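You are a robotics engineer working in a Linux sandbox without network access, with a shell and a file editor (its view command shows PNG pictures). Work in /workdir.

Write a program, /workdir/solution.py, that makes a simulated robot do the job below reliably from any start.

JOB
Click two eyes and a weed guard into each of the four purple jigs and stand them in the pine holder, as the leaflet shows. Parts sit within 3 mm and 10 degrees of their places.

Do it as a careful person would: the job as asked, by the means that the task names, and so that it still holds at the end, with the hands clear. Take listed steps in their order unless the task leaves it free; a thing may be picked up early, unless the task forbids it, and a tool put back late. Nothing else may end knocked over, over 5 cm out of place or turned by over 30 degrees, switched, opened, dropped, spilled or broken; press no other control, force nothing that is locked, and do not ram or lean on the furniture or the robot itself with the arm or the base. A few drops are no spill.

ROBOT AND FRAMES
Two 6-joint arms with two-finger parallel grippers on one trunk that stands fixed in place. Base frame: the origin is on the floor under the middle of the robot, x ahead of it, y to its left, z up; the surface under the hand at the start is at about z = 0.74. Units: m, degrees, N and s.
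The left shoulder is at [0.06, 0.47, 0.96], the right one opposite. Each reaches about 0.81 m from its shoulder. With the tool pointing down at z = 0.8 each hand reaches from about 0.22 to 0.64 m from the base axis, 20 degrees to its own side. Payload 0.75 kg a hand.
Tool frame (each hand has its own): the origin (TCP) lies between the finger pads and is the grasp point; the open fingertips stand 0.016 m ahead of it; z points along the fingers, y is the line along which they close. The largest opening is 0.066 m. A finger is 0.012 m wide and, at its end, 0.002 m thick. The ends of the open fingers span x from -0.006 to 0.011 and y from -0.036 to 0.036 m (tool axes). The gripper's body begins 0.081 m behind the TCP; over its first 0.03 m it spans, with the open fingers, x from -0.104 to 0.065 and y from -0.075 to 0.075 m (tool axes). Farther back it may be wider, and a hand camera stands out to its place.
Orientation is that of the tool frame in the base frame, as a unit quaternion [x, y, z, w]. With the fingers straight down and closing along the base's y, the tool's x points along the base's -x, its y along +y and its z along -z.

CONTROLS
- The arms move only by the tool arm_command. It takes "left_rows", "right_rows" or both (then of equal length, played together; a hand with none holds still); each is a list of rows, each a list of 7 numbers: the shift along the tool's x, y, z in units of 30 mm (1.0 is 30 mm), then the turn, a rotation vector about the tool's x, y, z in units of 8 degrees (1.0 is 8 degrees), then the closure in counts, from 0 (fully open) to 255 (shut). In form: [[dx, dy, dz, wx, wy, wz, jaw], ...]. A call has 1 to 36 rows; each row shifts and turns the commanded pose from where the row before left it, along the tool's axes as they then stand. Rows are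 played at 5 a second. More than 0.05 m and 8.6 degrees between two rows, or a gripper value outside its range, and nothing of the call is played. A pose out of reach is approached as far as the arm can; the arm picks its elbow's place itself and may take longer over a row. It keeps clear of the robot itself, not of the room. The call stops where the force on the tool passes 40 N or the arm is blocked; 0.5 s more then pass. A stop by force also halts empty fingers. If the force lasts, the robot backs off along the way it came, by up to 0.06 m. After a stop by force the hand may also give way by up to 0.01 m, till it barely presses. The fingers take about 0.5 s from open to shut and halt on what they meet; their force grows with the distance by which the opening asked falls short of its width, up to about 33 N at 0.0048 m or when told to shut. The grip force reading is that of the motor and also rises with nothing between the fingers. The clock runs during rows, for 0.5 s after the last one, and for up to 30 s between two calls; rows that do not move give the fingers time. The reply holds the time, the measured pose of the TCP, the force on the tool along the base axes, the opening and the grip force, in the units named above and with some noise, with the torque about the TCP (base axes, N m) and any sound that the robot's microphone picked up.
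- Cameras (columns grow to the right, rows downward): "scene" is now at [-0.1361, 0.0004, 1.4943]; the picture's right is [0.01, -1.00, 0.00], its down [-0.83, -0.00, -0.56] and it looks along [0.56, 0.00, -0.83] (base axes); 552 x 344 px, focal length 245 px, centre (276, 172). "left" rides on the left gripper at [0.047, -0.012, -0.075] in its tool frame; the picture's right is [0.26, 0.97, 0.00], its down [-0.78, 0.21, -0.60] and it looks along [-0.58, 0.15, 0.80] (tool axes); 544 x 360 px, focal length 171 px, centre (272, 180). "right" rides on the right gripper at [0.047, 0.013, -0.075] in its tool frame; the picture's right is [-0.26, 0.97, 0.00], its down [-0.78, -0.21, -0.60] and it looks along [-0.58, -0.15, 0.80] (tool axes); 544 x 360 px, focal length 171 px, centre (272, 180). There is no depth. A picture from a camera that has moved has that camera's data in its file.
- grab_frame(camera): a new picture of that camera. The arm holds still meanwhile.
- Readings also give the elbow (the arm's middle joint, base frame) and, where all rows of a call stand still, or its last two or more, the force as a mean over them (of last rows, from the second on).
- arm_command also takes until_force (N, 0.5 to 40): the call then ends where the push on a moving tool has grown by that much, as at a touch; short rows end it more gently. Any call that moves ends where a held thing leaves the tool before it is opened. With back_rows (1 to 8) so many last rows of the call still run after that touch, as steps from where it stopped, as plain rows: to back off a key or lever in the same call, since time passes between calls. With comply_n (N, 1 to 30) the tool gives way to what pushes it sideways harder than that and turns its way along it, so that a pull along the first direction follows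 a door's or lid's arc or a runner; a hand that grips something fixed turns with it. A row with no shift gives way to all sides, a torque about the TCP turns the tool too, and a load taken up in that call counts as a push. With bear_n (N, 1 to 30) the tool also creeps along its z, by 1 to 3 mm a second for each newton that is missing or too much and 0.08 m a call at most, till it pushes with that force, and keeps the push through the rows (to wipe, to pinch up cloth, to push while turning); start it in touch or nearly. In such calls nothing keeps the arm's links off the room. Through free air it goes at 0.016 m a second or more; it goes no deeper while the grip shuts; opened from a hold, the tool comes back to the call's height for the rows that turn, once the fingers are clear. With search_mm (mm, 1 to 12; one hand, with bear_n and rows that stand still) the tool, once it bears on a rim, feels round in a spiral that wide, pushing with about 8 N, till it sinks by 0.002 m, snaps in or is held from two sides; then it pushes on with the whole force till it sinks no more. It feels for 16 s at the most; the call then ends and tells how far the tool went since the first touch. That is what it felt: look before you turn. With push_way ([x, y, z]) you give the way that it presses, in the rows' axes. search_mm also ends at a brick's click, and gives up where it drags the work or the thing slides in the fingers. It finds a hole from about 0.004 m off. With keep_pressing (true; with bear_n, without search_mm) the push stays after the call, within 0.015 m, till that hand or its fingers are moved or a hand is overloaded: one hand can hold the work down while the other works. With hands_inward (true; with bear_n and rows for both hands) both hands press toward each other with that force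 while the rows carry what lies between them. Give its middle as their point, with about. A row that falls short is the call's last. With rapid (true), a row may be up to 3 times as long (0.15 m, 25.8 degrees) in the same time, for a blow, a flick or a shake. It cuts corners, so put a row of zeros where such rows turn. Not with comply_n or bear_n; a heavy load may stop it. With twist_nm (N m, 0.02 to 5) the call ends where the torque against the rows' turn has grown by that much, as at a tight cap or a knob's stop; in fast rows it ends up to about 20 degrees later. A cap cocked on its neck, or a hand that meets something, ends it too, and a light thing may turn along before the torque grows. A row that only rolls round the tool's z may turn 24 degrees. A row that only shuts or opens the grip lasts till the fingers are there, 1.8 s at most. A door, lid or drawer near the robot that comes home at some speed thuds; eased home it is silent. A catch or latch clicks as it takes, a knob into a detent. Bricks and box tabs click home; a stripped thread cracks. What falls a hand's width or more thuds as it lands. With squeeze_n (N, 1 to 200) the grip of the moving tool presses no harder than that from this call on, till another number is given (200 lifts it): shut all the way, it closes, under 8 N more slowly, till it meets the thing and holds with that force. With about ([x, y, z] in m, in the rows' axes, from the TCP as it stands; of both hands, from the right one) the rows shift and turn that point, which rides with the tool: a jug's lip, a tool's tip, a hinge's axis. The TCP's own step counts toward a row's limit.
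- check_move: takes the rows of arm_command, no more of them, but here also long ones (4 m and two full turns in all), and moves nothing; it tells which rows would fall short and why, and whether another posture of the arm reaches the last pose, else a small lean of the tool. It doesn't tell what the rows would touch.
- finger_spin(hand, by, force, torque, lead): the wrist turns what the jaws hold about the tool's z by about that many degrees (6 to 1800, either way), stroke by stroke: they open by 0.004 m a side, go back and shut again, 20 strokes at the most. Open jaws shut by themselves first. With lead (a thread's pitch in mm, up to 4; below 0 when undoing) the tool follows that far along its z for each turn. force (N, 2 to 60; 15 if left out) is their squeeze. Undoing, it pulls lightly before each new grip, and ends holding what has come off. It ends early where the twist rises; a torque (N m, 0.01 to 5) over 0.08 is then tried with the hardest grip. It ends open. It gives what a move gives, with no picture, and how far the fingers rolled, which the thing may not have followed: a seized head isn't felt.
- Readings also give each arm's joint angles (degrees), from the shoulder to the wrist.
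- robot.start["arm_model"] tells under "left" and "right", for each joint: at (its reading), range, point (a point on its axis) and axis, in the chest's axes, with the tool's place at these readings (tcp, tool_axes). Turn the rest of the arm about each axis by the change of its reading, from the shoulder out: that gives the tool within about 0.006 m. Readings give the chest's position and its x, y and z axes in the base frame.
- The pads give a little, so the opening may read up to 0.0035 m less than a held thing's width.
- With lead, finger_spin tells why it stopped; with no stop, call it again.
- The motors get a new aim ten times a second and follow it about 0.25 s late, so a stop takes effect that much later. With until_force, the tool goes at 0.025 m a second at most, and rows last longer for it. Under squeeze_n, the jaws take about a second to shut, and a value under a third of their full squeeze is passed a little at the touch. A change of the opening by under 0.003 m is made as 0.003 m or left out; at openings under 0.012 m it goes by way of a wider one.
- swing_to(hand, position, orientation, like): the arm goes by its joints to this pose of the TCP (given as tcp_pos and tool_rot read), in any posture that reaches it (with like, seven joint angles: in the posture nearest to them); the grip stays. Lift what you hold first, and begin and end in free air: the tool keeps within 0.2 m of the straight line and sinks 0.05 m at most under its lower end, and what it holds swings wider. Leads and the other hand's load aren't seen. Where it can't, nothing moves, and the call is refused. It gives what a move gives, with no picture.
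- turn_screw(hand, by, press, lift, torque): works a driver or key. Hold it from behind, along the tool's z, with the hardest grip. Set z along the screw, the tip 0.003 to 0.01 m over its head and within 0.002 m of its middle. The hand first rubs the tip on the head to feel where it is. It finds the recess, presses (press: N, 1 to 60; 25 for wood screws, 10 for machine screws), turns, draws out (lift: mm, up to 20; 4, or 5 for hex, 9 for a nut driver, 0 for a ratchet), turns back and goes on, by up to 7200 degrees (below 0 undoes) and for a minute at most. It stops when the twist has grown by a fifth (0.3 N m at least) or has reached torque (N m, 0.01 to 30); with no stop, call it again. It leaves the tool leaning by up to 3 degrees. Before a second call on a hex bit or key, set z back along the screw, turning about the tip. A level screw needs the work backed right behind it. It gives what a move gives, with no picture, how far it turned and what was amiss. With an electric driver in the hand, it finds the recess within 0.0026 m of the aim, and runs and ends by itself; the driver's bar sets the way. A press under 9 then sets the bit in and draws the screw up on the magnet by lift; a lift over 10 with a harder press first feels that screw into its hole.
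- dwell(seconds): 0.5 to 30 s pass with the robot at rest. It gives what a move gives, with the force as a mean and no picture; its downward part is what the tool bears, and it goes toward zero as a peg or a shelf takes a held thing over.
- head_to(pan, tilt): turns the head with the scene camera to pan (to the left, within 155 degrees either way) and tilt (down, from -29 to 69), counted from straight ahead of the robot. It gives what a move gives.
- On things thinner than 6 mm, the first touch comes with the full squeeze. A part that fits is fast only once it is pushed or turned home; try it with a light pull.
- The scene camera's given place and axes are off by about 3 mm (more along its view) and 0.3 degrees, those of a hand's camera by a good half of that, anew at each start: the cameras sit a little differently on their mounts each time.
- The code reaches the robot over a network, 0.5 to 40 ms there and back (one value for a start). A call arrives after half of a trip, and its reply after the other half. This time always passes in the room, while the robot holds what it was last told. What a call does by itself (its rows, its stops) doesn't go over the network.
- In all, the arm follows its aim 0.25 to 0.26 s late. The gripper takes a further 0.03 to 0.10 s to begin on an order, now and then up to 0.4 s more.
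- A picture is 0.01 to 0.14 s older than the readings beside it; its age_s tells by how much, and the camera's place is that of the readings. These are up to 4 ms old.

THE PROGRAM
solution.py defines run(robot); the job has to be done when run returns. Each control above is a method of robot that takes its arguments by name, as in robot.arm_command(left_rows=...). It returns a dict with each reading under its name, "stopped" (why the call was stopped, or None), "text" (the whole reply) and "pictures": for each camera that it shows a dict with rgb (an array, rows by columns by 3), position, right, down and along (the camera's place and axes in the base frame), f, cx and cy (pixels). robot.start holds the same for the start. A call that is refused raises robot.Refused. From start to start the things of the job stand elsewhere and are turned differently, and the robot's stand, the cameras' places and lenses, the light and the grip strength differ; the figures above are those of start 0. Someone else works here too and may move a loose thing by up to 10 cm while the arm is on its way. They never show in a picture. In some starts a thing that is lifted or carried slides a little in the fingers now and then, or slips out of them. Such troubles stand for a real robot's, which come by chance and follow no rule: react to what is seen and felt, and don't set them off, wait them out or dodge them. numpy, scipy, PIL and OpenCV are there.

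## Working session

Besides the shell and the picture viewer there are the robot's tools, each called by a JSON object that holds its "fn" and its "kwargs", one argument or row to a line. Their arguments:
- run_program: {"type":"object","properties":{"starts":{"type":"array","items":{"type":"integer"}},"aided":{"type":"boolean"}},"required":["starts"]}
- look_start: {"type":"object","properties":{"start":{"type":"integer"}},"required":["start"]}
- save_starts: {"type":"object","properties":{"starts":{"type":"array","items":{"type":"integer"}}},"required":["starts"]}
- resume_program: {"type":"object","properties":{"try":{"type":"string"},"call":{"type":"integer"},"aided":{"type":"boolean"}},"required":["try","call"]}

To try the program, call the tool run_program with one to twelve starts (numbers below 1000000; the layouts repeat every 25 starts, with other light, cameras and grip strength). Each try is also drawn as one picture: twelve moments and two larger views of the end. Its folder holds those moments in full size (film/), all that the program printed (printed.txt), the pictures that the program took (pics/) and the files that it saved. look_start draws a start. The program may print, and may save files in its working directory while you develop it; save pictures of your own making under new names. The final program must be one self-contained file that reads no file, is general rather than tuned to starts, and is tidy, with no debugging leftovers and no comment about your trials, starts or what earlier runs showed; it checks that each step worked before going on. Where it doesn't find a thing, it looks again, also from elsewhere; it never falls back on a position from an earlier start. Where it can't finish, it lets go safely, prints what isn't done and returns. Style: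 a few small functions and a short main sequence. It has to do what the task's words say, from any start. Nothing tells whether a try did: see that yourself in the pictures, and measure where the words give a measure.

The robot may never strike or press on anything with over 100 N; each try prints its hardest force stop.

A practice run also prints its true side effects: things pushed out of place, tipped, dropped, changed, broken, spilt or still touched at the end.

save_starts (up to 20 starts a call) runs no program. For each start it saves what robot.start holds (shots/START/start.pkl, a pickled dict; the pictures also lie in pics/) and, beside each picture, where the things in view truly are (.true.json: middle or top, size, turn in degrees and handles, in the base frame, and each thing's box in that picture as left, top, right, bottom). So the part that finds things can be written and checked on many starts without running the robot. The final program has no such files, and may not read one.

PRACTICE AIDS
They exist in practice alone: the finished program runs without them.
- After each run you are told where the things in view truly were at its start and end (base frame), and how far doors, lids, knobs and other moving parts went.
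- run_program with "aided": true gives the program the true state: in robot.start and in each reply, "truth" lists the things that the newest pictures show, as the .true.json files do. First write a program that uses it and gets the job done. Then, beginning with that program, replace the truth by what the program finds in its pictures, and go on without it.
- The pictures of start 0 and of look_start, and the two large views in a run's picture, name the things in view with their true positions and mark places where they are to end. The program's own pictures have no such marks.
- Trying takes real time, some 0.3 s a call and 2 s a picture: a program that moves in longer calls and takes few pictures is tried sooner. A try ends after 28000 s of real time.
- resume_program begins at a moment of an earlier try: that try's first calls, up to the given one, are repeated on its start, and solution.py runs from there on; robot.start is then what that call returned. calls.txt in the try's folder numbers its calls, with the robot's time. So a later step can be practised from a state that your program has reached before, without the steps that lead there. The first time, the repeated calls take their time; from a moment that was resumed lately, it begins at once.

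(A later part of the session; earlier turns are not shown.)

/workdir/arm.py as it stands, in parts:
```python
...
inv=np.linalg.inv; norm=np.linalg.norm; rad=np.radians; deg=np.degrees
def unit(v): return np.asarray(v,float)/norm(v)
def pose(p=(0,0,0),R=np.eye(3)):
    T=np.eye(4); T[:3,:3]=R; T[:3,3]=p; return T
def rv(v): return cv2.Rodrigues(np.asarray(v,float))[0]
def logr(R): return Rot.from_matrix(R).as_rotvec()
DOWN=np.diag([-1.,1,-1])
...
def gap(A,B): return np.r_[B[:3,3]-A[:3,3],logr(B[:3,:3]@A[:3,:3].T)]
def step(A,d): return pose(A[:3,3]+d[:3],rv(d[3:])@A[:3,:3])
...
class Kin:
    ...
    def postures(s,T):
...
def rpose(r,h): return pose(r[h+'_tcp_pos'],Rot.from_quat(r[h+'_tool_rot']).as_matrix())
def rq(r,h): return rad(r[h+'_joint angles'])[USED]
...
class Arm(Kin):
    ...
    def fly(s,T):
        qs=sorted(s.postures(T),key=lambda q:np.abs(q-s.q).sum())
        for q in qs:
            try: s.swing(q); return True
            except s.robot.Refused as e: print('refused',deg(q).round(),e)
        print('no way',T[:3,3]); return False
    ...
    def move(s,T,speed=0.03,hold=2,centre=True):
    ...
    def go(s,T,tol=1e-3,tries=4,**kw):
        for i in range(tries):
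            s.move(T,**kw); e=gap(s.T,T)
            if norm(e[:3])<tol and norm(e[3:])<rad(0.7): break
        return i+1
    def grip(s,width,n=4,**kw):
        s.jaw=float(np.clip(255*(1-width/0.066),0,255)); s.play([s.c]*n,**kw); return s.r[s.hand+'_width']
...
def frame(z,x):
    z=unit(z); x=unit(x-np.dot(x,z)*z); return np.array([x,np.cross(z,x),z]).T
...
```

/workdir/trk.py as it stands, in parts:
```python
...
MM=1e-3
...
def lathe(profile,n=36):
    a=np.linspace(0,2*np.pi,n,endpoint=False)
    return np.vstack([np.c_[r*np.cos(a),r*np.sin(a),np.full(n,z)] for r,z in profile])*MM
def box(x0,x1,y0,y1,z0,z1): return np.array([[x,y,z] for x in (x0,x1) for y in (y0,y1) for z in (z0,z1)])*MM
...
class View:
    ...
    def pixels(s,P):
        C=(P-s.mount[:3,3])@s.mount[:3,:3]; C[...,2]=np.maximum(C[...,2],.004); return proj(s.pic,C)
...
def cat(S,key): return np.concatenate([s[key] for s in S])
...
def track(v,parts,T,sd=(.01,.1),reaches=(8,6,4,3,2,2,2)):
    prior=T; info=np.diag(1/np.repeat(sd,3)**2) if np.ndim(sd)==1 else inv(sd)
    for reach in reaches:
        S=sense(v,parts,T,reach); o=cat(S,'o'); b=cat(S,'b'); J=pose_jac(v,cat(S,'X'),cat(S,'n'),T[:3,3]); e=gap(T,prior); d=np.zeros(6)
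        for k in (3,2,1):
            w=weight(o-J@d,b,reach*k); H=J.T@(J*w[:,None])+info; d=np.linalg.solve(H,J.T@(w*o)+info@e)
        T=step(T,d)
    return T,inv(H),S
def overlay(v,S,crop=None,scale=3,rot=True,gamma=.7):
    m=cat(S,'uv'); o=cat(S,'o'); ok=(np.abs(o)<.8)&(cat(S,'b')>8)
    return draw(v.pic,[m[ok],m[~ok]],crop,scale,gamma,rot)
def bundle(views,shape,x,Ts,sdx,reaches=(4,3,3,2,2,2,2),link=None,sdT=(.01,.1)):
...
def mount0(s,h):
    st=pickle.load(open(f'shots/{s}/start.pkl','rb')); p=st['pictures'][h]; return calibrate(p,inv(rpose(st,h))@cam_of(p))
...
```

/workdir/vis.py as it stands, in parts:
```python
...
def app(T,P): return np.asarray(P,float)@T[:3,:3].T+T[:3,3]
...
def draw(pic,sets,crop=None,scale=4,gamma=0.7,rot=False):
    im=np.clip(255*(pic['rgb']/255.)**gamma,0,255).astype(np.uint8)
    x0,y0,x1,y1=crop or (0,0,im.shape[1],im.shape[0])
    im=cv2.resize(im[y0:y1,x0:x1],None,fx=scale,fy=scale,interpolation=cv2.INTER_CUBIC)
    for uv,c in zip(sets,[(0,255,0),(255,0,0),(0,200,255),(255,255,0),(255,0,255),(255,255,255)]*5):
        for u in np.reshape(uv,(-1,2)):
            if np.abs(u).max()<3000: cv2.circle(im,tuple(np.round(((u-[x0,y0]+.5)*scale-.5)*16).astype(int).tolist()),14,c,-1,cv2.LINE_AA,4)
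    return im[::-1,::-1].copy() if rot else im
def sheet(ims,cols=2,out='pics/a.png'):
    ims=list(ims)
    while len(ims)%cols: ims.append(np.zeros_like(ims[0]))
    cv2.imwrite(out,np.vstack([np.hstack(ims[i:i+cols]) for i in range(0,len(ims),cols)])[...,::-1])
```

View /workdir/pics/a.png

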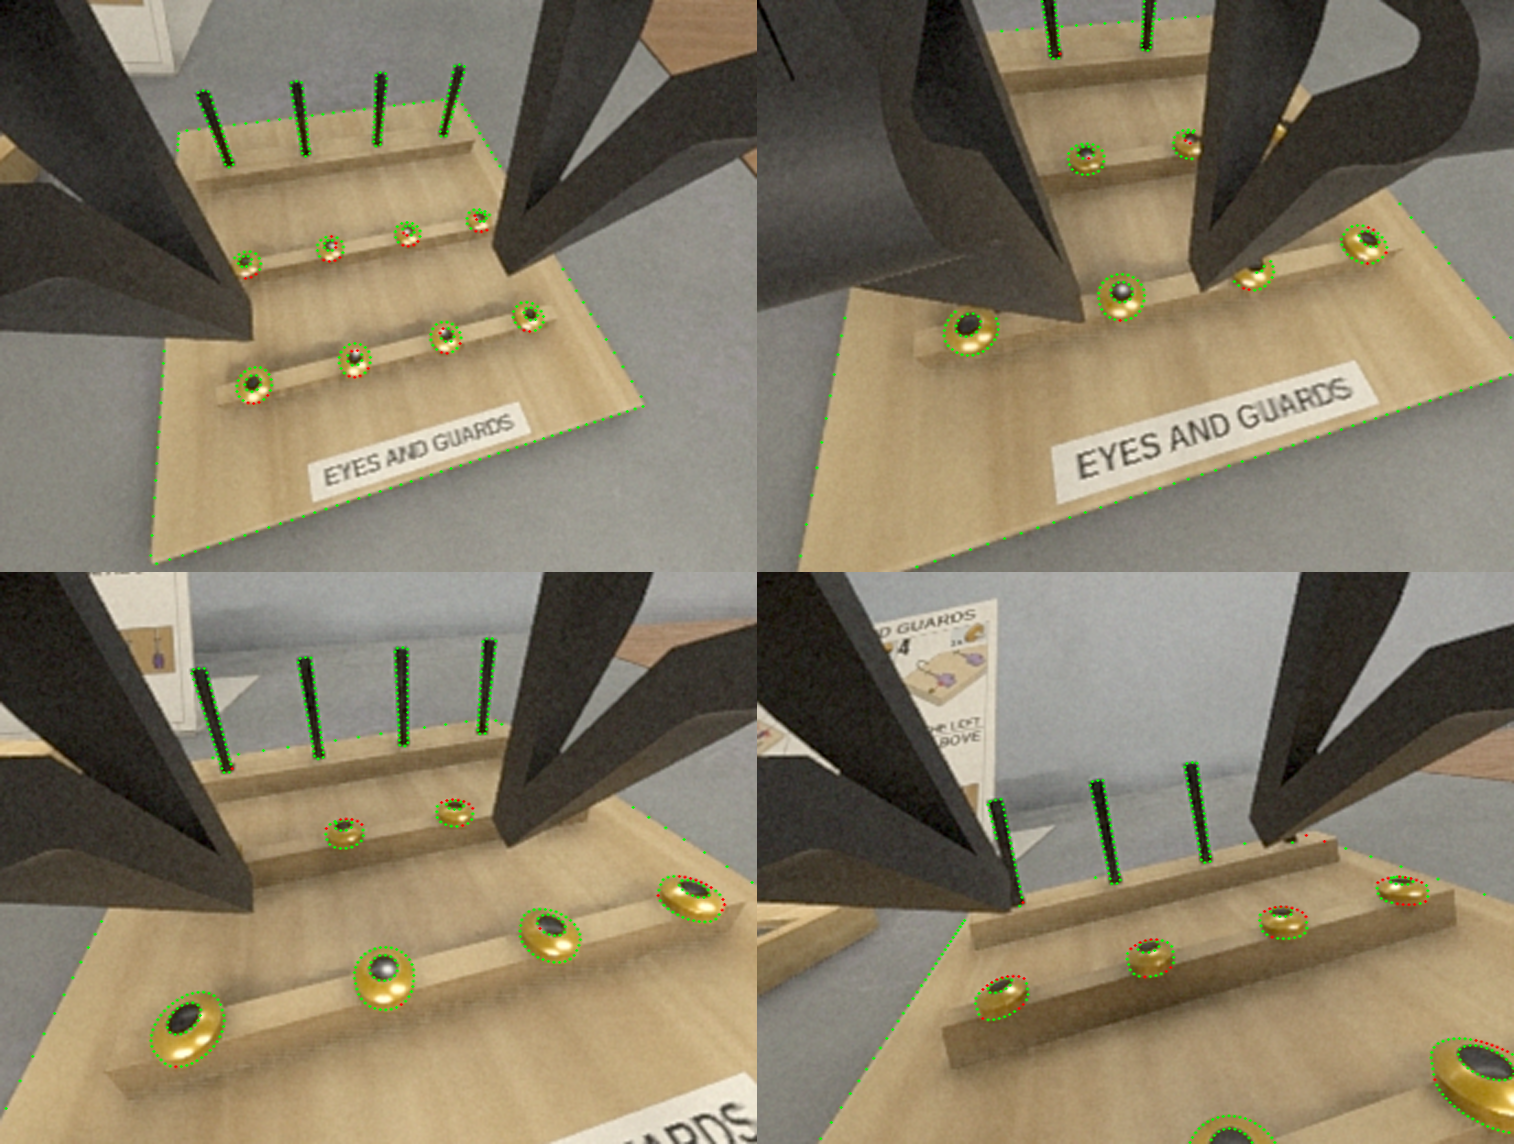

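```bash
cd /workdir; cat > j1.py <<'E'
from trk import *
l=pickle.load(open('runs/016_start0/log.pkl','rb'))
k=pickle.load(open('runs/015_start0/log.pkl','rb')); print([(e[0],len(e)) for e in k])
sheet([draw(l[i][1],[],c,8,.6,True) for i,c in ((3,(262,130,322,220)),(4,(250,122,310,212)),(5,(220,125,280,215)),(6,(270,130,330,220)),(1,(235,120,295,210)),(2,(235,120,295,210)))],3)
E
python j1.py
```

```text
[('holder', 4), ('holder', 4), ('holder', 4), ('holder', 4), ('jig', 4), ('jig', 4), ('jig', 4), ('down', 4)]
```

View /workdir/pics/a.png

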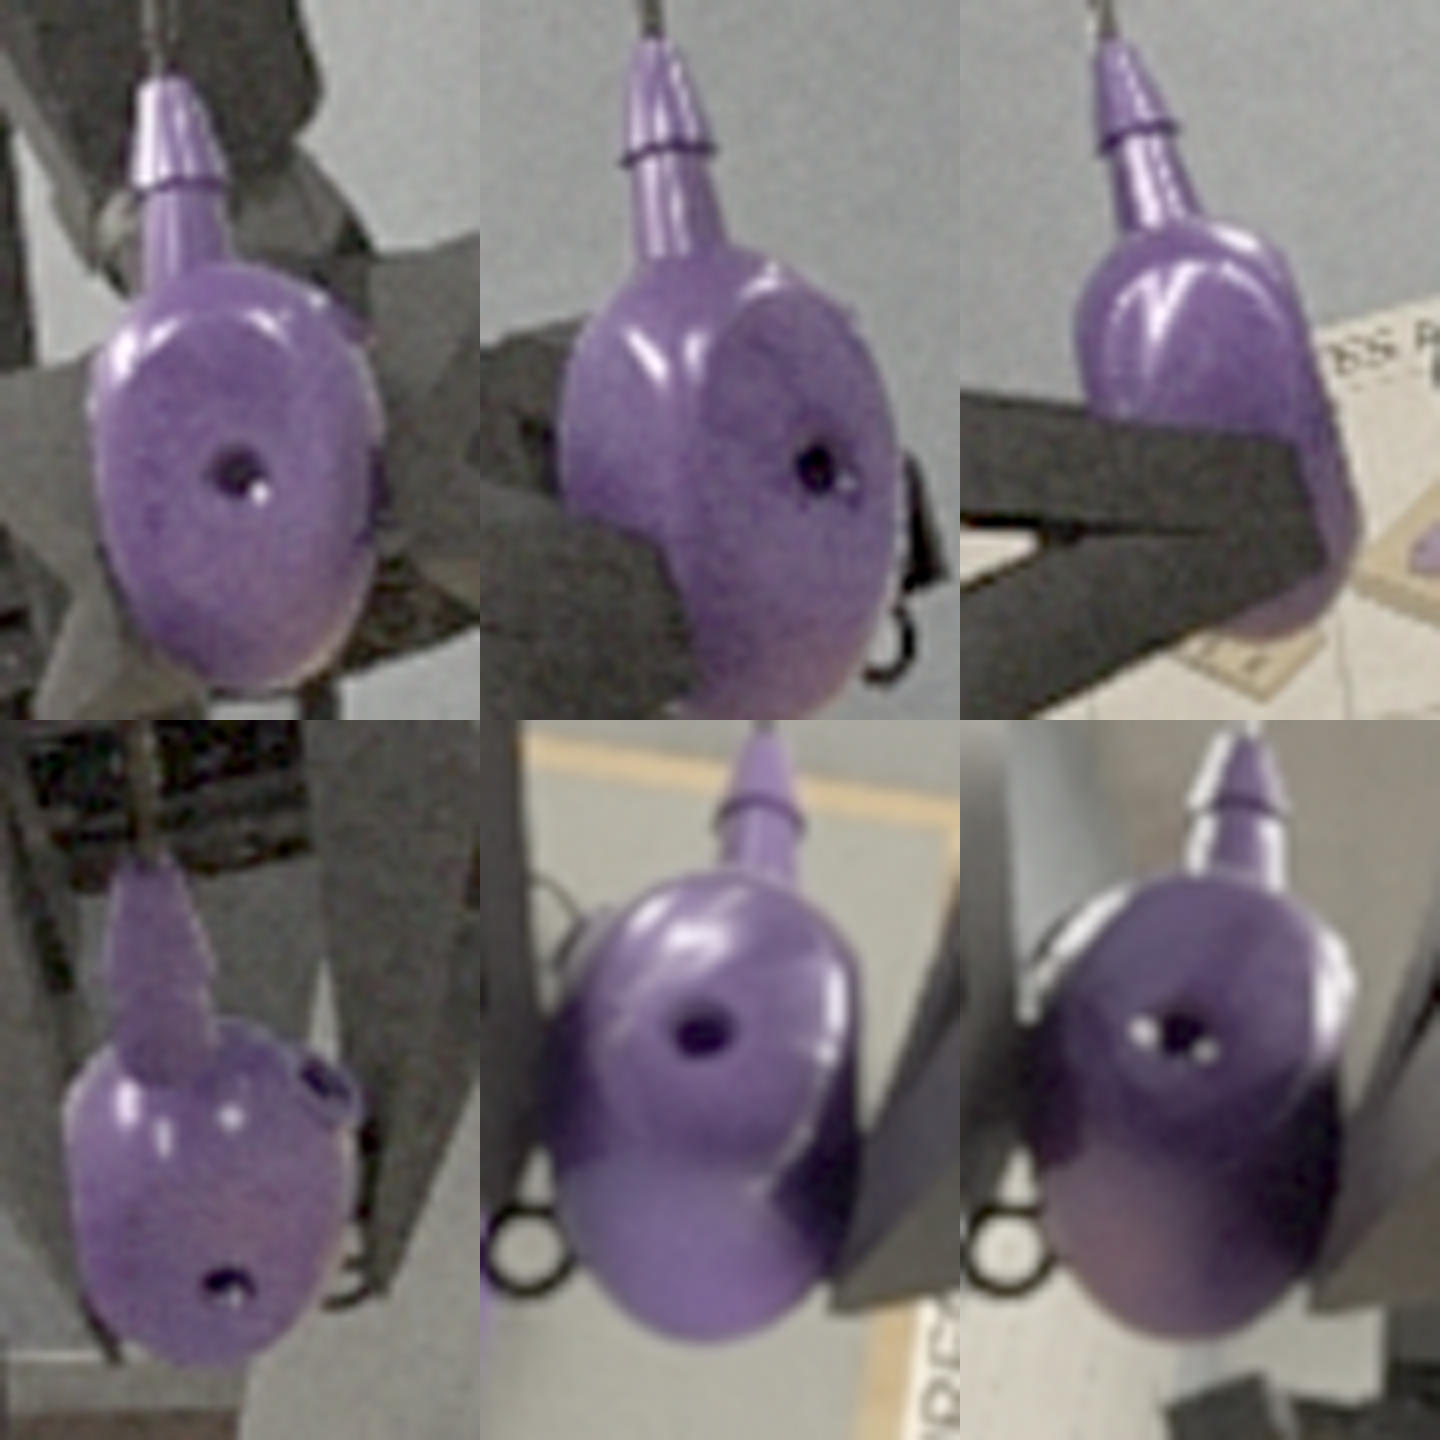

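```bash
cd /workdir; cat > jm.py <<'E'
from trk import *
NAMES='a b c x0 z0 egg zb zs rc xc rk xt rt xb rb xp xr zr rr rs'.split()
X0=np.array([18,13.5,13,0,-1,0,-11.5,-4.5,2.7,26,3.4,34,1.4,73,12.5,52,-9,13,2.6,1.8])
def disc(c,r,ax,n=24):
    R=frame(ax,np.array([.3,.5,.8])); return lathe([(r,0)],n)@R.T+np.array(c)*MM
def jig_shape(x,side):
    a,b,c,x0,z0,egg,zb,zs,rc,xc,rk,xt,rt,xb,rb,xp,xr,zr,rr,rs=x[:20]
    t=np.linspace(0,2*np.pi,60,endpoint=False)[:,None]; y=np.linspace(-9.5,9.5,13)[None]; s=np.sqrt(1-(y/b)**2); cx=s*np.cos(t)
    head=np.stack([x0+a*cx,y+0*t,np.maximum(z0+c*s*np.sin(t)*(1+egg*.1*cx),zb)],-1).reshape(-1,3)*MM
    along=lambda prof:lathe(prof,16)[:,[2,0,1]]+[0,0,zs*MM]
    u=np.linspace(0,np.pi,20)
    hook=np.vstack([np.c_[np.linspace(xt+2,xb-rb,14)[:-1],np.zeros(13),np.full(13,zs)],np.c_[xb-rb+rb*np.sin(u),0*u,zs+rb-rb*np.cos(u)],np.c_[np.linspace(xb-rb,xp+5,4)[1:],np.zeros(3),np.full(3,zs+2*rb)]])*MM
    return [('head',head,'purple',['neck']),('neck',along([(rc,14),(rc,xc)]),'purple',['head','cone']),('cone',along([(rk,xc),(rt,xt)]),'purple',['neck','head']),
      ('hook',hook,'wire',['head','cone']),('socket',disc([0,9.5*side,0],rs,[0,1,0]),'hole',[]),('ring',disc([xr,0,zr],rr,[0,1,0],14),'wire',['head'])]
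def side_of(v,T): return np.sign((inv(T)@v.mount)[1,3])
E
cat > j2.py <<'E'
from jm import *
from scipy.optimize import least_squares
l=pickle.load(open('runs/016_start0/log.pkl','rb'))
ML,MR=mount0(0,'left')[0],mount0(0,'right')[0]
V={i:View(l[i][1],ML if i<3 else MR,.023 if i<3 else .066) for i in range(1,7)}
K=dict(s=lambda k:[0,9.5*k,0],c=lambda k:[34,0,-4.5],b=lambda k:[73,0,8],p=lambda k:[50,0,20],r=lambda k:[-9,0,13],n=lambda k:[-18,0,0],o=lambda k:[9,0,10])
man={1:dict(s=(1137,271),c=(1157,180),b=(1120,78),r=(1080,341)),2:dict(s=(386,821),c=(406,730),b=(370,628),r=(331,890)),
3:dict(s=(1073,848),c=(1050,725),b=(1087,563),p=(1137,657),n=(1077,915)),4:dict(s=(386,1416),c=(335,1282),b=(350,1140),p=(400,1240),r=(405,1468)),
5:dict(c=(1151,1273),b=(1124,1160),n=(1205,1460)),6:dict(s=(301,1977),c=(275,1845),o=(332,1912),r=(338,1970))}
# jig in the left tool: x_jig=-x_tool, z_jig=+y_tool
JL=pose([.006,0,.008],np.array([[-1,0,0],[0,0,1],[0,1,0]]).T); print(np.linalg.det(JL[:3,:3]))
Ts={}
for i,m in man.items():
    v=V[i]; T=JL if i<3 else inv(l[i][3])@l[i][2]@Ts[2]; k=side_of(v,T)
    uv=np.array([421.5,279.5])-(np.array(list(m.values()))-[750*(i%2),550*(i//2)]+.5)/2.5; P=np.array([K[n](k) for n in m])*MM
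    s=least_squares(lambda d:np.r_[(v.pixels(app(step(T,d),P))-uv).ravel(),d/np.repeat([.02,.07],3)],np.zeros(6)); Ts[i]=step(T,s.x); print(i,k,s.fun[:-6].round(1),s.x[:3]*1e3,deg(s.x[3:]))
vs=list(V.values()); Ts=list(Ts.values()); sides=[side_of(v,T) for v,T in zip(vs,Ts)]
x,sd,Ts,S=bundle(vs,lambda x,m:jig_shape(x,sides[m]),X0,Ts,np.r_[np.full(13,1.5),1,3,1,3,3,.5,.3],reaches=(7,7,6,6,5,5,4,4,3,3,2,2,2,2))
print({n:(float(round(a,2)),float(round(b,2))) for n,a,b in zip(NAMES,x,sd)})
for T in Ts[:2]: print(T[:3,3]*1e3,deg(logr(T[:3,:3]@JL[:3,:3].T)))
pickle.dump((x,Ts),open('jig1.pkl','wb'))
sheet([overlay(v,s,(220,110,340,290),4) for v,s in zip(vs,S)],3)
E
python j2.py
```

```text
1.0
1 -1.0 [-0.6 -1.8 -1.4  1.6  0.7 -1.2  1.3  1.5] [-3.92 -1.97 -5.22] [  3.95  -4.82 -12.68]
2 -1.0 [-0.7 -1.9 -1.6  1.5  0.8 -1.2  1.4  1.5] [-4.78 -1.69 -3.98] [  4.36  -5.47 -12.66]
3 1.0 [ 0.5 -1.3  0.5  2.5 -0.1 -2.3 -0.4  1.2 -0.5 -0.1] [  2.13   8.67 -22.76] [  3.76 -14.5   -3.2 ]
4 1.0 [-1.  -2.6  2.7  2.4 -2.  -2.6  0.8  1.3 -0.6  1.7] [ 16.77  -3.38 -34.87] [ 0.56 -8.97  0.61]
5 1.0 [-0.1  1.3  0.2 -1.   0.  -0.4] [  5.62 -24.01 -16.82] [  1.52 -14.03   1.43]
6 1.0 [ 0.   1.7  0.3  1.   0.2 -3.6 -0.7  0.8] [  1.66  16.41 -10.41] [ 0.76 -4.91 -6.58]
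res [0.12 0.25 0.24 0.24 0.6  0.42]
{'a': (16.63, 0.16), 'b': (11.88, 0.16), 'c': (11.32, 0.12), 'x0': (0.61, 0.13), 'z0': (-0.87, 0.11), 'egg': (0.42, 0.12), 'zb': (-10.18, 0.14), 'zs': (-2.6, 0.13), 'rc': (3.1, 0.06), 'xc': (25.98, 1.45), 'rk': (3.32, 0.44), 'xt': (33.25, 0.34), 'rt': (1.28, 0.14), 'xb': (77.39, 0.68), 'rb': (12.65, 0.13), 'xp': (52.0, 1.0), 'xr': (-11.45, 0.26), 'zr': (10.28, 0.18), 'rr': (2.84, 0.14), 'rs': (1.79, 0.06)}
[ 1.3  -0.76  3.07] [ 0.83 -1.75 -9.84]
[ 0.66 -0.62  4.66] [-0.36 -2.48 -9.51]
```

View /workdir/pics/a.png

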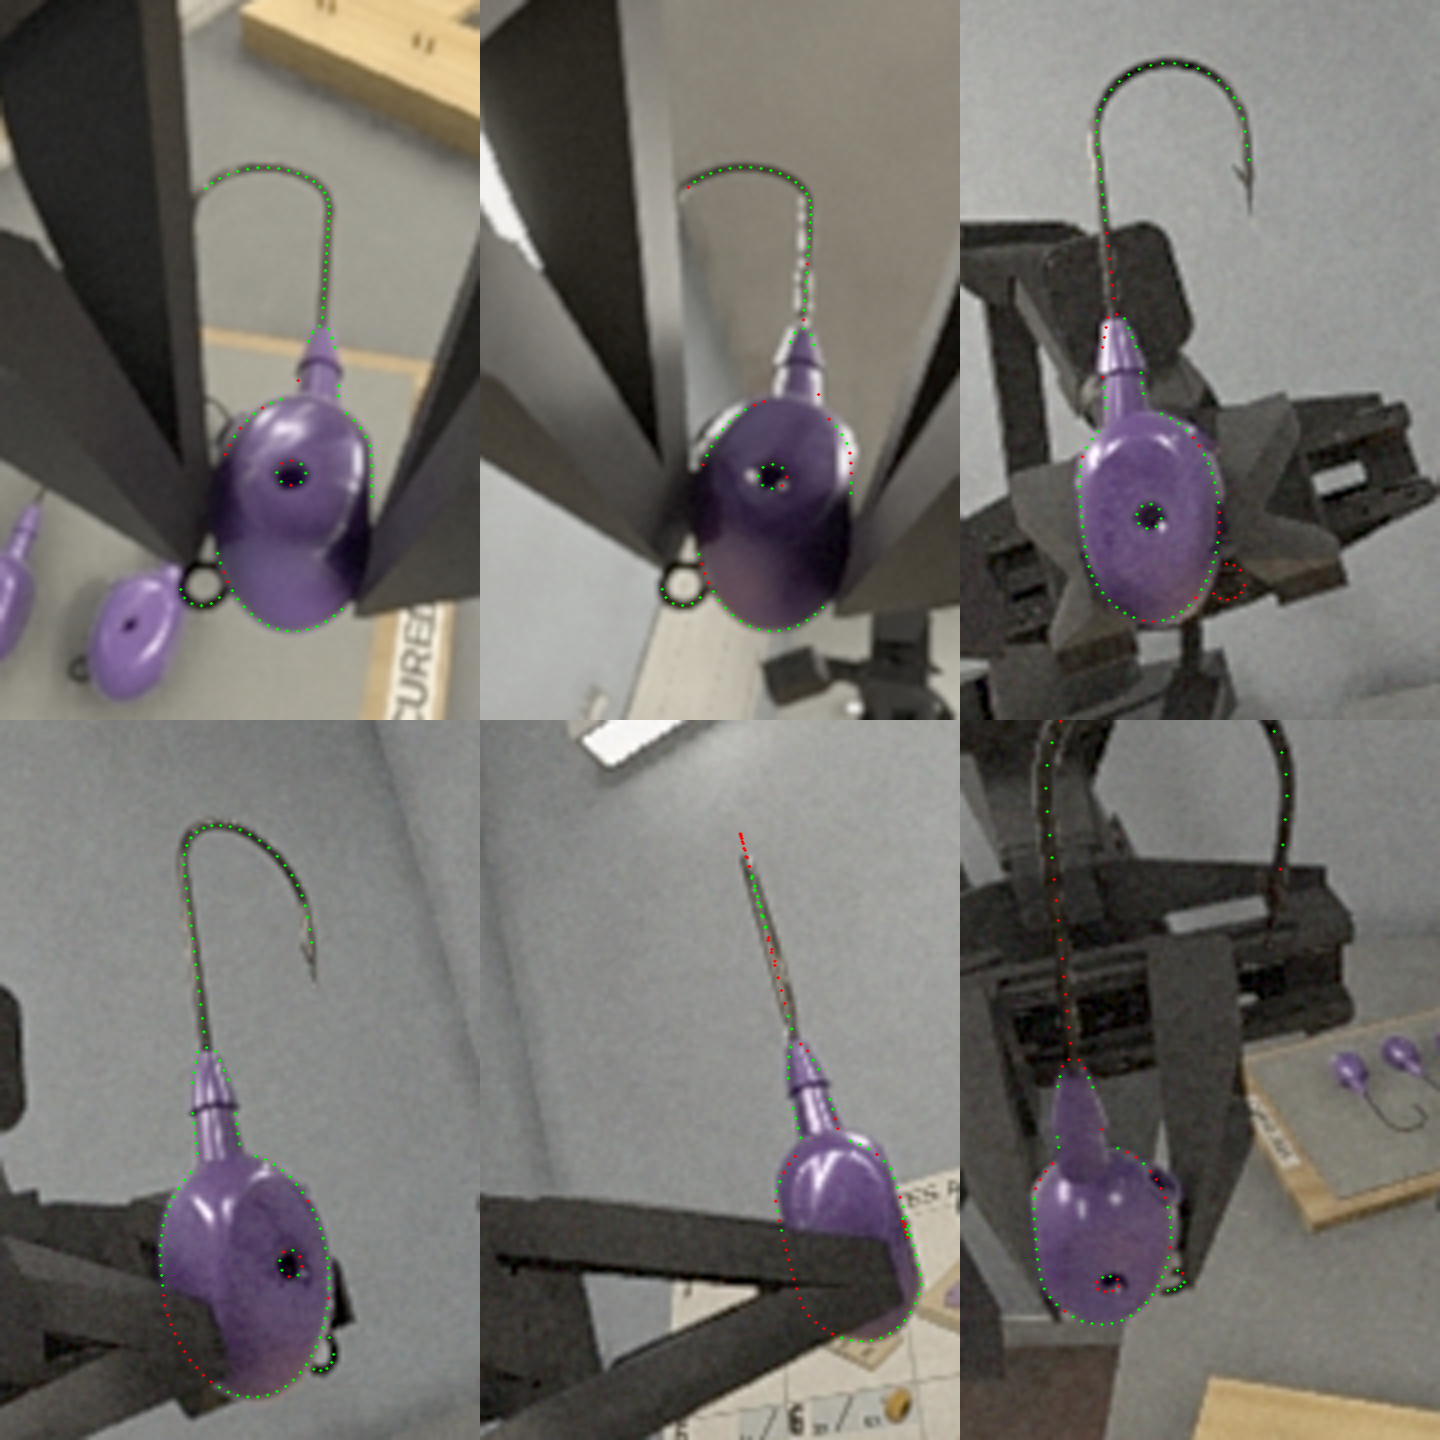

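```bash
cd /workdir; cat > jm.py <<'E'
from trk import *
NAMES='a b c x0 z0 egg zb zs rc xc rk xt rt hw rb xp xr zr rr rs'.split()
X0=np.array([18.3,13,12.5,.6,-1,.4,-11.2,-2.9,3.3,27.5,3.8,36.5,1.5,9.5,13.9,57,-12.5,11.3,3.1,1.9])
def disc(c,r,ax,n=24):
    R=frame(ax,np.array([.3,.5,.8])); return lathe([(r,0)],n)@R.T+np.array(c)*MM
def jig_shape(x,side):
    a,b,c,x0,z0,egg,zb,zs,rc,xc,rk,xt,rt,hw,rb,xp,xr,zr,rr,rs=x[:20]; xb=103.2+x0-a
    t=np.linspace(0,2*np.pi,60,endpoint=False)[:,None]; y=np.linspace(-hw,hw,13)[None]; s=np.sqrt(1-(y/b)**2); cx=s*np.cos(t)
    head=np.stack([x0+a*cx,y+0*t,np.maximum(z0+c*s*np.sin(t)*(1+egg*.1*cx),zb)],-1).reshape(-1,3)*MM
    along=lambda prof:lathe(prof,16)[:,[2,0,1]]+[0,0,zs*MM]
    u=np.linspace(0,np.pi,20)
    hook=np.vstack([np.c_[np.linspace(xt+2,xb-rb,14)[:-1],np.zeros(13),np.full(13,zs)],np.c_[xb-rb+rb*np.sin(u),0*u,zs+rb-rb*np.cos(u)],np.c_[np.linspace(xb-rb,xp+7,4)[1:],np.zeros(3),np.full(3,zs+2*rb)]])*MM
    return [('head',head,'purple',['neck']),('neck',along([(rc,14),(rc,xc)]),'purple',['head','cone']),('cone',along([(rk,xc),(rt,xt)]),'purple',['neck','head']),
      ('hook',hook,'wire',['head','cone']),('socket',disc([0,hw*side,0],rs,[0,1,0]),'hole',[]),('ring',disc([xr,0,zr],rr,[0,1,0],14),'wire',['head'])]
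def side_of(v,T): return np.sign((inv(T)@v.mount)[1,3])
def quality(S): return np.mean((np.abs(cat(S,'o'))<.8)&(cat(S,'b')>8))
def blobs(v):
    t=v.tint['purple']; n,lab,st,c=cv2.connectedComponentsWithStats((t>25).astype(np.uint8))
    return [(c[i],st[i,4]) for i in range(1,n) if st[i,4]>60]
def snap_to(v,T,uv,P=(.003,0,0)):
    p=app(T,P); C=v.mount; r=C[:3,:3]@np.r_[(uv-[v.pic['cx'],v.pic['cy']])/v.pic['f'],1]
    return step(T,np.r_[C[:3,3]+unit(r)*norm(p-C[:3,3])-p,0,0,0])
E
cat > j3.py <<'E'
from jm import *
l=pickle.load(open('runs/016_start0/log.pkl','rb')); k=pickle.load(open('runs/015_start0/log.pkl','rb'))
ML,MR=mount0(0,'left')[0],mount0(0,'right')[0]
V=[View(l[i][1],ML if i<3 else MR,.023 if i<3 else .066) for i in range(1,7)]
x,Ts=pickle.load(open('jig1.pkl','rb'))
for v,T in zip(V,Ts): T[:3,3]=v.mount[:3,3]+1.1*(T[:3,3]-v.mount[:3,3])
V=[V[i] for i in (0,2,3,4,5)];Ts=[Ts[i] for i in (0,2,3,4,5)]
J=[]
for c,yaw in (([.408,.306],-68),([.45,.317],-73),([.495,.339],-66)):
    R=rv([0,0,rad(yaw)])@rv([rad(-90),0,0]); J.append(pose(np.r_[c,.7645]-R@[.034,0,.0075],R))
print(J[0])
for i in (4,5,6):
    v=View(k[i][1],ML,.04 if i>4 else .066)
    for j in J:
        T=inv(k[i][2])@j; u=v.pixels(app(T,[[.003,0,0]]))[0]; b=min(blobs(v),key=lambda b:norm(b[0]-u))
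        T=snap_to(v,T,b[0]); T,C,S=track(v,jig_shape(X0,side_of(v,T)),T,(.008,.06),(8,8,6,6,4,4,3,2,2))
        print(i,norm(b[0]-u).round(),quality(S).round(2),len(cat(S,'o')))
        if quality(S)>.7 and len(cat(S,'o'))>55: V.append(v);Ts.append(T)
sides=[side_of(v,T) for v,T in zip(V,Ts)]
x,sd,Ts,S=bundle(V,lambda x,m:jig_shape(x,sides[m]),X0,Ts,np.r_[np.full(13,1.5),.15,1,3,3,3,.5,.3],reaches=(6,5,5,4,4,3,3,2,2,2,2))
print({n:(float(round(a,2)),float(round(b,2))) for n,a,b in zip(NAMES,x,sd)})
print(Ts[0][:3,3]*1e3,Ts[0][:3,:3])
pickle.dump((x,Ts,V),open('jig2.pkl','wb'))
def crop(v,S,w=110,h=160):
    c=(cat(S,'uv').min(0)+cat(S,'uv').max(0))/2; x0=int(np.clip(c[0]-w/2,0,544-w)); y0=int(np.clip(c[1]-h/2,0,360-h)); return x0,y0,x0+w,y0+h
sheet([overlay(v,s,crop(v,s),3.4) for v,s in zip(V,S)][:12],4)
E
python j3.py
```

```text
[[ 0.37  0.    0.93  0.39]
 [-0.93  0.    0.37  0.33]
 [ 0.   -1.    0.    0.76]
 [ 0.    0.    0.    1.  ]]
4 5.0 0.95 107
4 7.0 0.67 99
4 9.0 0.91 54
5 4.0 0.94 112
5 17.0 0.95 55
5 14.0 0.86 63
6 4.0 0.95 110
6 21.0 0.98 48
6 16.0 0.78 59
res [0.15 0.23 0.26 0.35 0.34 0.15 0.14 0.27 0.1  0.2 ]
{'a': (18.07, 0.08), 'b': (12.71, 0.14), 'c': (12.28, 0.07), 'x0': (0.69, 0.09), 'z0': (-0.84, 0.09), 'egg': (0.9, 0.09), 'zb': (-10.98, 0.1), 'zs': (-2.91, 0.11), 'rc': (3.32, 0.06), 'xc': (27.45, 1.46), 'rk': (3.59, 0.36), 'xt': (35.71, 0.19), 'rt': (1.73, 0.12), 'hw': (9.32, 0.08), 'rb': (13.95, 0.06), 'xp': (57.0, 3.0), 'xr': (-12.39, 0.14), 'zr': (10.97, 0.14), 'rr': (2.82, 0.06), 'rs': (2.07, 0.04)}
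[-2.1  -0.07  9.  ] [[-0.98 -0.01  0.17]
 [ 0.17 -0.02  0.98]
 [-0.01  1.    0.03]]
```

View /workdir/pics/a.png

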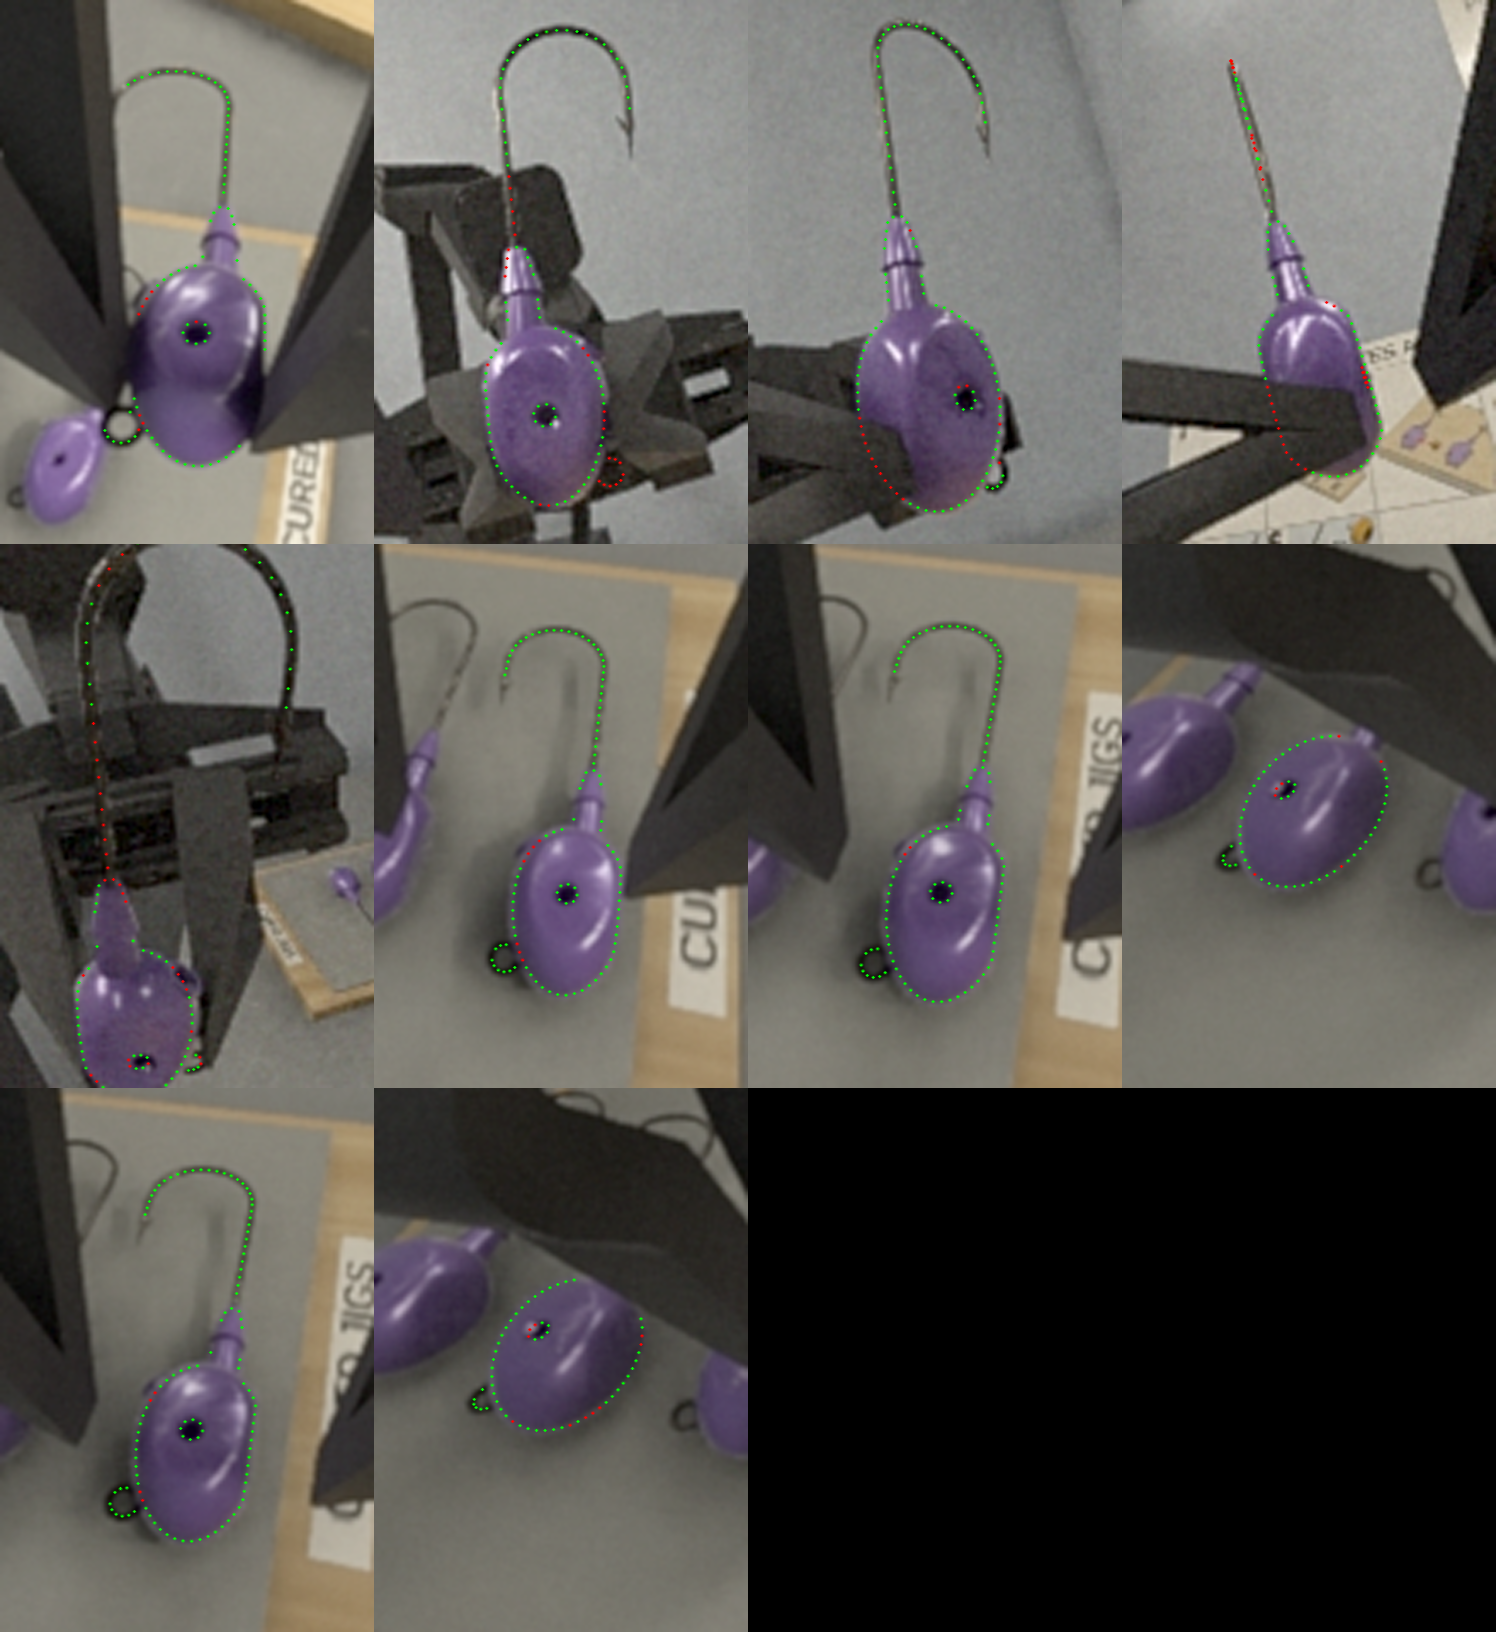

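```bash
cd /workdir; cat > ex.py <<'E'
from jm import *
XJ=np.array([18.07,12.71,12.28,.69,-.84,.9,-10.98,-2.91,3.32,27.45,3.59,35.71,1.73,9.4,13.95,57,-12.39,10.97,2.82,2.07])
JIGS={k:jig_shape(XJ,k) for k in (-1,1)}
EYES=[(x,y) for x in (-27.5,27.5) for y in (-60,-20,20,60)]
GUARDS=[(97.5,-66+44*k) for k in range(4)]
EYE=lathe([(6.25,0),(6.4,3.1),(3.03,4.86)]); PUPIL=lathe([(3.03,4.86),(1.8,5.3)]); GUARD=lathe([(2.23,0),(3.0,47.2)],12)
def board_shape(eyes=range(8),guards=range(4)):
    parts=[('board',box(-72.5,147.5,-99.7,99.7,-24,-12.4),'wood',[f'g{k}' for k in guards])]
    for k in eyes: o=np.r_[EYES[k],0]*MM; parts+=[(f'e{k}',EYE+o,'gold',[]),(f'p{k}',PUPIL+o,'hole',[])]
    for k in guards: parts.append((f'g{k}',GUARD+np.r_[GUARDS[k],0]*MM,'dark',[]))
    return parts
EYE_PARTS=[('e',EYE,'gold',[]),('p',PUPIL,'hole',[])]
LOG=[]
def setup(robot,start):
    global L,R
    L,R=Arm(robot,'left'),Arm(robot,'right')
    for a in (L,R): a.mount=MOUNTS[a.hand]
    return L,R
def see(a,tag):
    r=a.robot.grab_frame(camera=a.hand); v=View(r['pictures'][a.hand],a.mount,r[a.hand+'_width'])
    LOG.append(dict(tag=tag,hand=a.hand,pic=v.pic,width=v.width,L=rpose(r,'left'),R=rpose(r,'right'),qL=rq(r,'left'),qR=rq(r,'right'),truth=r.get('truth'))); pickle.dump(LOG,open('log.pkl','wb')); return v
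def fmt(T): return '%s %s'%((T[:3,3]*1e3).round(1),deg(logr(T[:3,:3])).round(1))
def find_jig(v,T,coarse=True,sd=(.01,.08)):
    if not coarse: T,C,S=track(v,JIGS[side_of(v,T)],T,sd,(5,4,3,2,2)); LOG[-1]['T']=T; return T,quality(S)
    u=v.pixels(app(T,[[.003,0,0]]))[0]; b=min(blobs(v),key=lambda b:norm(b[0]-u)); T=snap_to(v,T,b[0]); best=[]
    for k in (.87,1,1.15):
        for a in (-8,0,8):
            c=v.mount[:3,3]; d=T[:3,3]-c; U=step(T,np.r_[(k-1)*d,rad(a)*unit(d)])
            U,C,S=track(v,JIGS[side_of(v,T)],U,sd,(8,8,6,4,3,2,2)); best.append((quality(S),U))
    q,T=max(best,key=lambda b:b[0]); LOG[-1]['T']=T; return T,q
def find_board(v,T,parts,coarse=True):
    if coarse: T,C,S=track(v,[p for p in parts if p[0]=='board' or p[0][0]=='g'][:1]+[(n,c,None,h) for n,c,t,h in parts[1:]],T,(.02,.1),(25,20,12,8))
    T,C,S=track(v,parts,T,(.01,.08),(6,4,3,2,2)); LOG[-1]['T']=T; return T,quality(S)
def servo(a,find,world,goals,tol=1e-3,tag='servo',coarse=True):
    for n,G in enumerate(goals):
        for i in range(5 if n==len(goals)-1 else 1):
            a.go(world@inv(G),tol,2)
            T,q=find(see(a,tag),inv(a.T)@world,coarse); coarse=False; world=a.T@T; e=gap(G,T)
            print(tag,n,'q%.2f'%q,(e[:3]*1e3).round(1),deg(e[3:]).round(1))
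            if norm(e[:3])<tol: break
    return world,T
JL=pose([.0022,0,.0095],np.array([[-1,0,0],[0,0,1],[0,1,0]]).T)
def back(G,d): return pose([0,0,d])@G
def at(xy,z=0): return pose(np.r_[xy,z]*MM)
EG=pose([.0037,0,.0158],DOWN)
E
cat > build.py <<'E'
import sys,re
s=''
for f in ('arm.py','vis.py','trk.py','jm.py','ex.py'):
    s+=re.sub(r'^from (arm|vis|trk|jm|ex) import \*\n','',open(f).read(),flags=re.M)
from trk import *
st=int(sys.argv[1]); s+='MOUNTS=%r\n'%{h:mount0(st,h)[0].tolist() for h in ('left','right')}+'MOUNTS={h:np.array(m) for h,m in MOUNTS.items()}\n'
open('solution.py','w').write(s+sys.stdin.read())
E
python build.py 0 <<'E'
def run(robot):
    L,R=setup(robot,0)
    Rj=rv([0,0,rad(-68)])@rv([rad(-90),0,0]); J=pose(np.r_[.408,.306,.7645]-Rj@[.034,0,.0075],Rj)
    L.fly(J@inv(back(JL,.09))); L.grip(.038)
    J,T=servo(L,find_jig,J,[back(JL,d) for d in (.05,.025,.012,0)],tag='jig')
    print(L.grip(0),L.r['left_grip_force'])
    T,q=find_jig(see(L,'held'),T,False); print('held',q,fmt(inv(JL)@T))
    L.move(step(L.T,np.r_[0,0,.13,0,0,0]))
    T,q=find_jig(see(L,'held'),T,False); print('held',q,fmt(inv(JL)@T))
    Mt=pose([.36,0,.94],frame([0,-1,0],[0,0,1])); print([deg(q).round() for q in L.postures(Mt)],deg(L.q).round())
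    L.fly(Mt); L.go(Mt)
    T,q=find_jig(see(L,'held'),T,False); print('held',q,fmt(inv(JL)@T))
    Jw=L.T@T
    G0=pose([.0037,0,.06],np.array([[-1,0,0],[0,0,-1],[0,-1,0]]).T)
    Tr=Jw@inv(back(G0,.03)); print([deg(q).round() for q in R.postures(Tr)],deg(R.q).round())
    R.fly(Tr)
    for ax,an in (((0,0,0),0),((0,0,1),20),((0,0,1),-20),((0,0,1),-40),((1,0,0),20),((1,0,0),-20),((1,0,0),40),((1,0,1),30),((1,0,-1),30),((1,0,-1),45)):
        Tr=Jw@pose(R=rv(rad(an)*np.array(ax)))@inv(G0)
        if not R.postures(Tr): print('no',ax,an); continue
        R.go(Tr,2e-3); T,q=find_jig(see(R,'orbit'),inv(R.T)@Jw); print(ax,an,q,fmt(inv(Jw)@R.T@T),deg(R.q).round())
E
```

```text
(no output)
```

{"fn": "run_program", "kwargs": {
  "starts": [0]
}}

```text
start 0: the program crashed; ended at 6 s after 5 calls; force stops 0; side effects: none; picture: runs/018_start0/film.png
truly, at the start (base frame, m): pine jig holder middle [0.471, -0.002, 0.756], turned -11.0 degrees; musky jig middle [0.408, 0.306, 0.764], turned -68.0 degrees; musky jig middle [0.45, 0.317, 0.764], turned -73.0 degrees; musky jig middle [0.495, 0.339, 0.764], turned -66.0 degrees; musky jig middle [0.537, 0.349, 0.764], turned -71.0 degrees; stem eye middle [0.425, -0.233, 0.763], turned -78.0 degrees; stem eye middle [0.479, -0.221, 0.763], turned -78.0 degrees; stem eye middle [0.434, -0.272, 0.763], turned -78.0 degrees; stem eye middle [0.488, -0.26, 0.763], turned -78.0 degrees; long weed guard middle [0.556, -0.244, 0.785], turned -78.0 degrees; stem eye middle [0.442, -0.311, 0.763], turned -78.0 degrees; stem eye middle [0.496, -0.3, 0.763], turned -78.0 degrees; long weed guard middle [0.565, -0.287, 0.785], turned -78.0 degrees; stem eye middle [0.451, -0.35, 0.763], turned -78.0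 degrees; stem eye middle [0.505, -0.339, 0.763], turned -78.0 degrees; long weed guard middle [0.574, -0.33, 0.785], turned -78.0 degrees
truly, at the end (base frame, m): pine jig holder middle [0.471, -0.002, 0.756], turned -11.0 degrees; musky jig middle [0.408, 0.306, 0.764], turned -68.0 degrees; musky jig middle [0.45, 0.317, 0.764], turned -73.0 degrees; musky jig middle [0.495, 0.339, 0.764], turned -66.0 degrees; musky jig middle [0.537, 0.349, 0.764], turned -71.0 degrees; stem eye middle [0.425, -0.233, 0.763], turned -78.0 degrees; stem eye middle [0.479, -0.221, 0.763], turned -78.0 degrees; long weed guard middle [0.546, -0.201, 0.785], turned -78.0 degrees; stem eye middle [0.434, -0.272, 0.763], turned -78.0 degrees; stem eye middle [0.488, -0.26, 0.763], turned -78.0 degrees; long weed guard middle [0.556, -0.244, 0.785], turned -78.0 degrees; stem eye middle [0.442, -0.311, 0.763], turned -78.0 degrees; stem eye middle [0.496, -0.3, 0.763], turned -78.0 degrees; long weed guard middle [0.565, -0.287, 0.785], turned -78.0 degrees; stem eye middle [0.451, -0.35, 0.763], turned -78.0 degrees; stem eye middle [0.505, -0.339, 0.763], turned -78.0 degrees
Traceback (most recent call last):
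  File "solution.py", line 330, in run
    J,T=servo(L,find_jig,J,[back(JL,d) for d in (.05,.025,.012,0)],tag='jig')
        ~~~~~^^^^^^^^^^^^^^^^^^^^^^^^^^^^^^^^^^^^^^^^^^^^^^^^^^^^^^^^^^^^^^^^
  File "solution.py", line 316, in servo
    T,q=find(see(a,tag),inv(a.T)@world,coarse); coarse=False; world=a.T@T; e=gap(G,T)
             ~~~^^^^^^^
  File "solution.py", line 298, in see
    r=a.robot.grab_frame(camera=a.hand); v=View(r['pictures'][a.hand],a.mount,r[a.hand+'_width'])
                                                                              ~^^^^^^^^^^^^^^^^^
KeyError: 'left_width'
```

```bash
cd /workdir; python - <<'E'
s=open('ex.py').read()
s=s.replace("""    r=a.robot.grab_frame(camera=a.hand); v=View(r['pictures'][a.hand],a.mount,r[a.hand+'_width'])
""","""    g=a.robot.grab_frame(camera=a.hand); r=max((L.r,R.r),key=lambda r:r['time']); v=View(g['pictures'][a.hand],a.mount,r[a.hand+'_width'])
""").replace("truth=r.get('truth')","truth=g.get('truth')")
open('ex.py','w').write(s)
s=open('solution.py').read(); open('exp1.py','w').write(s[s.index('def run(robot)'):])
E
python build.py 0 < exp1.py
```

```text
(no output)
```

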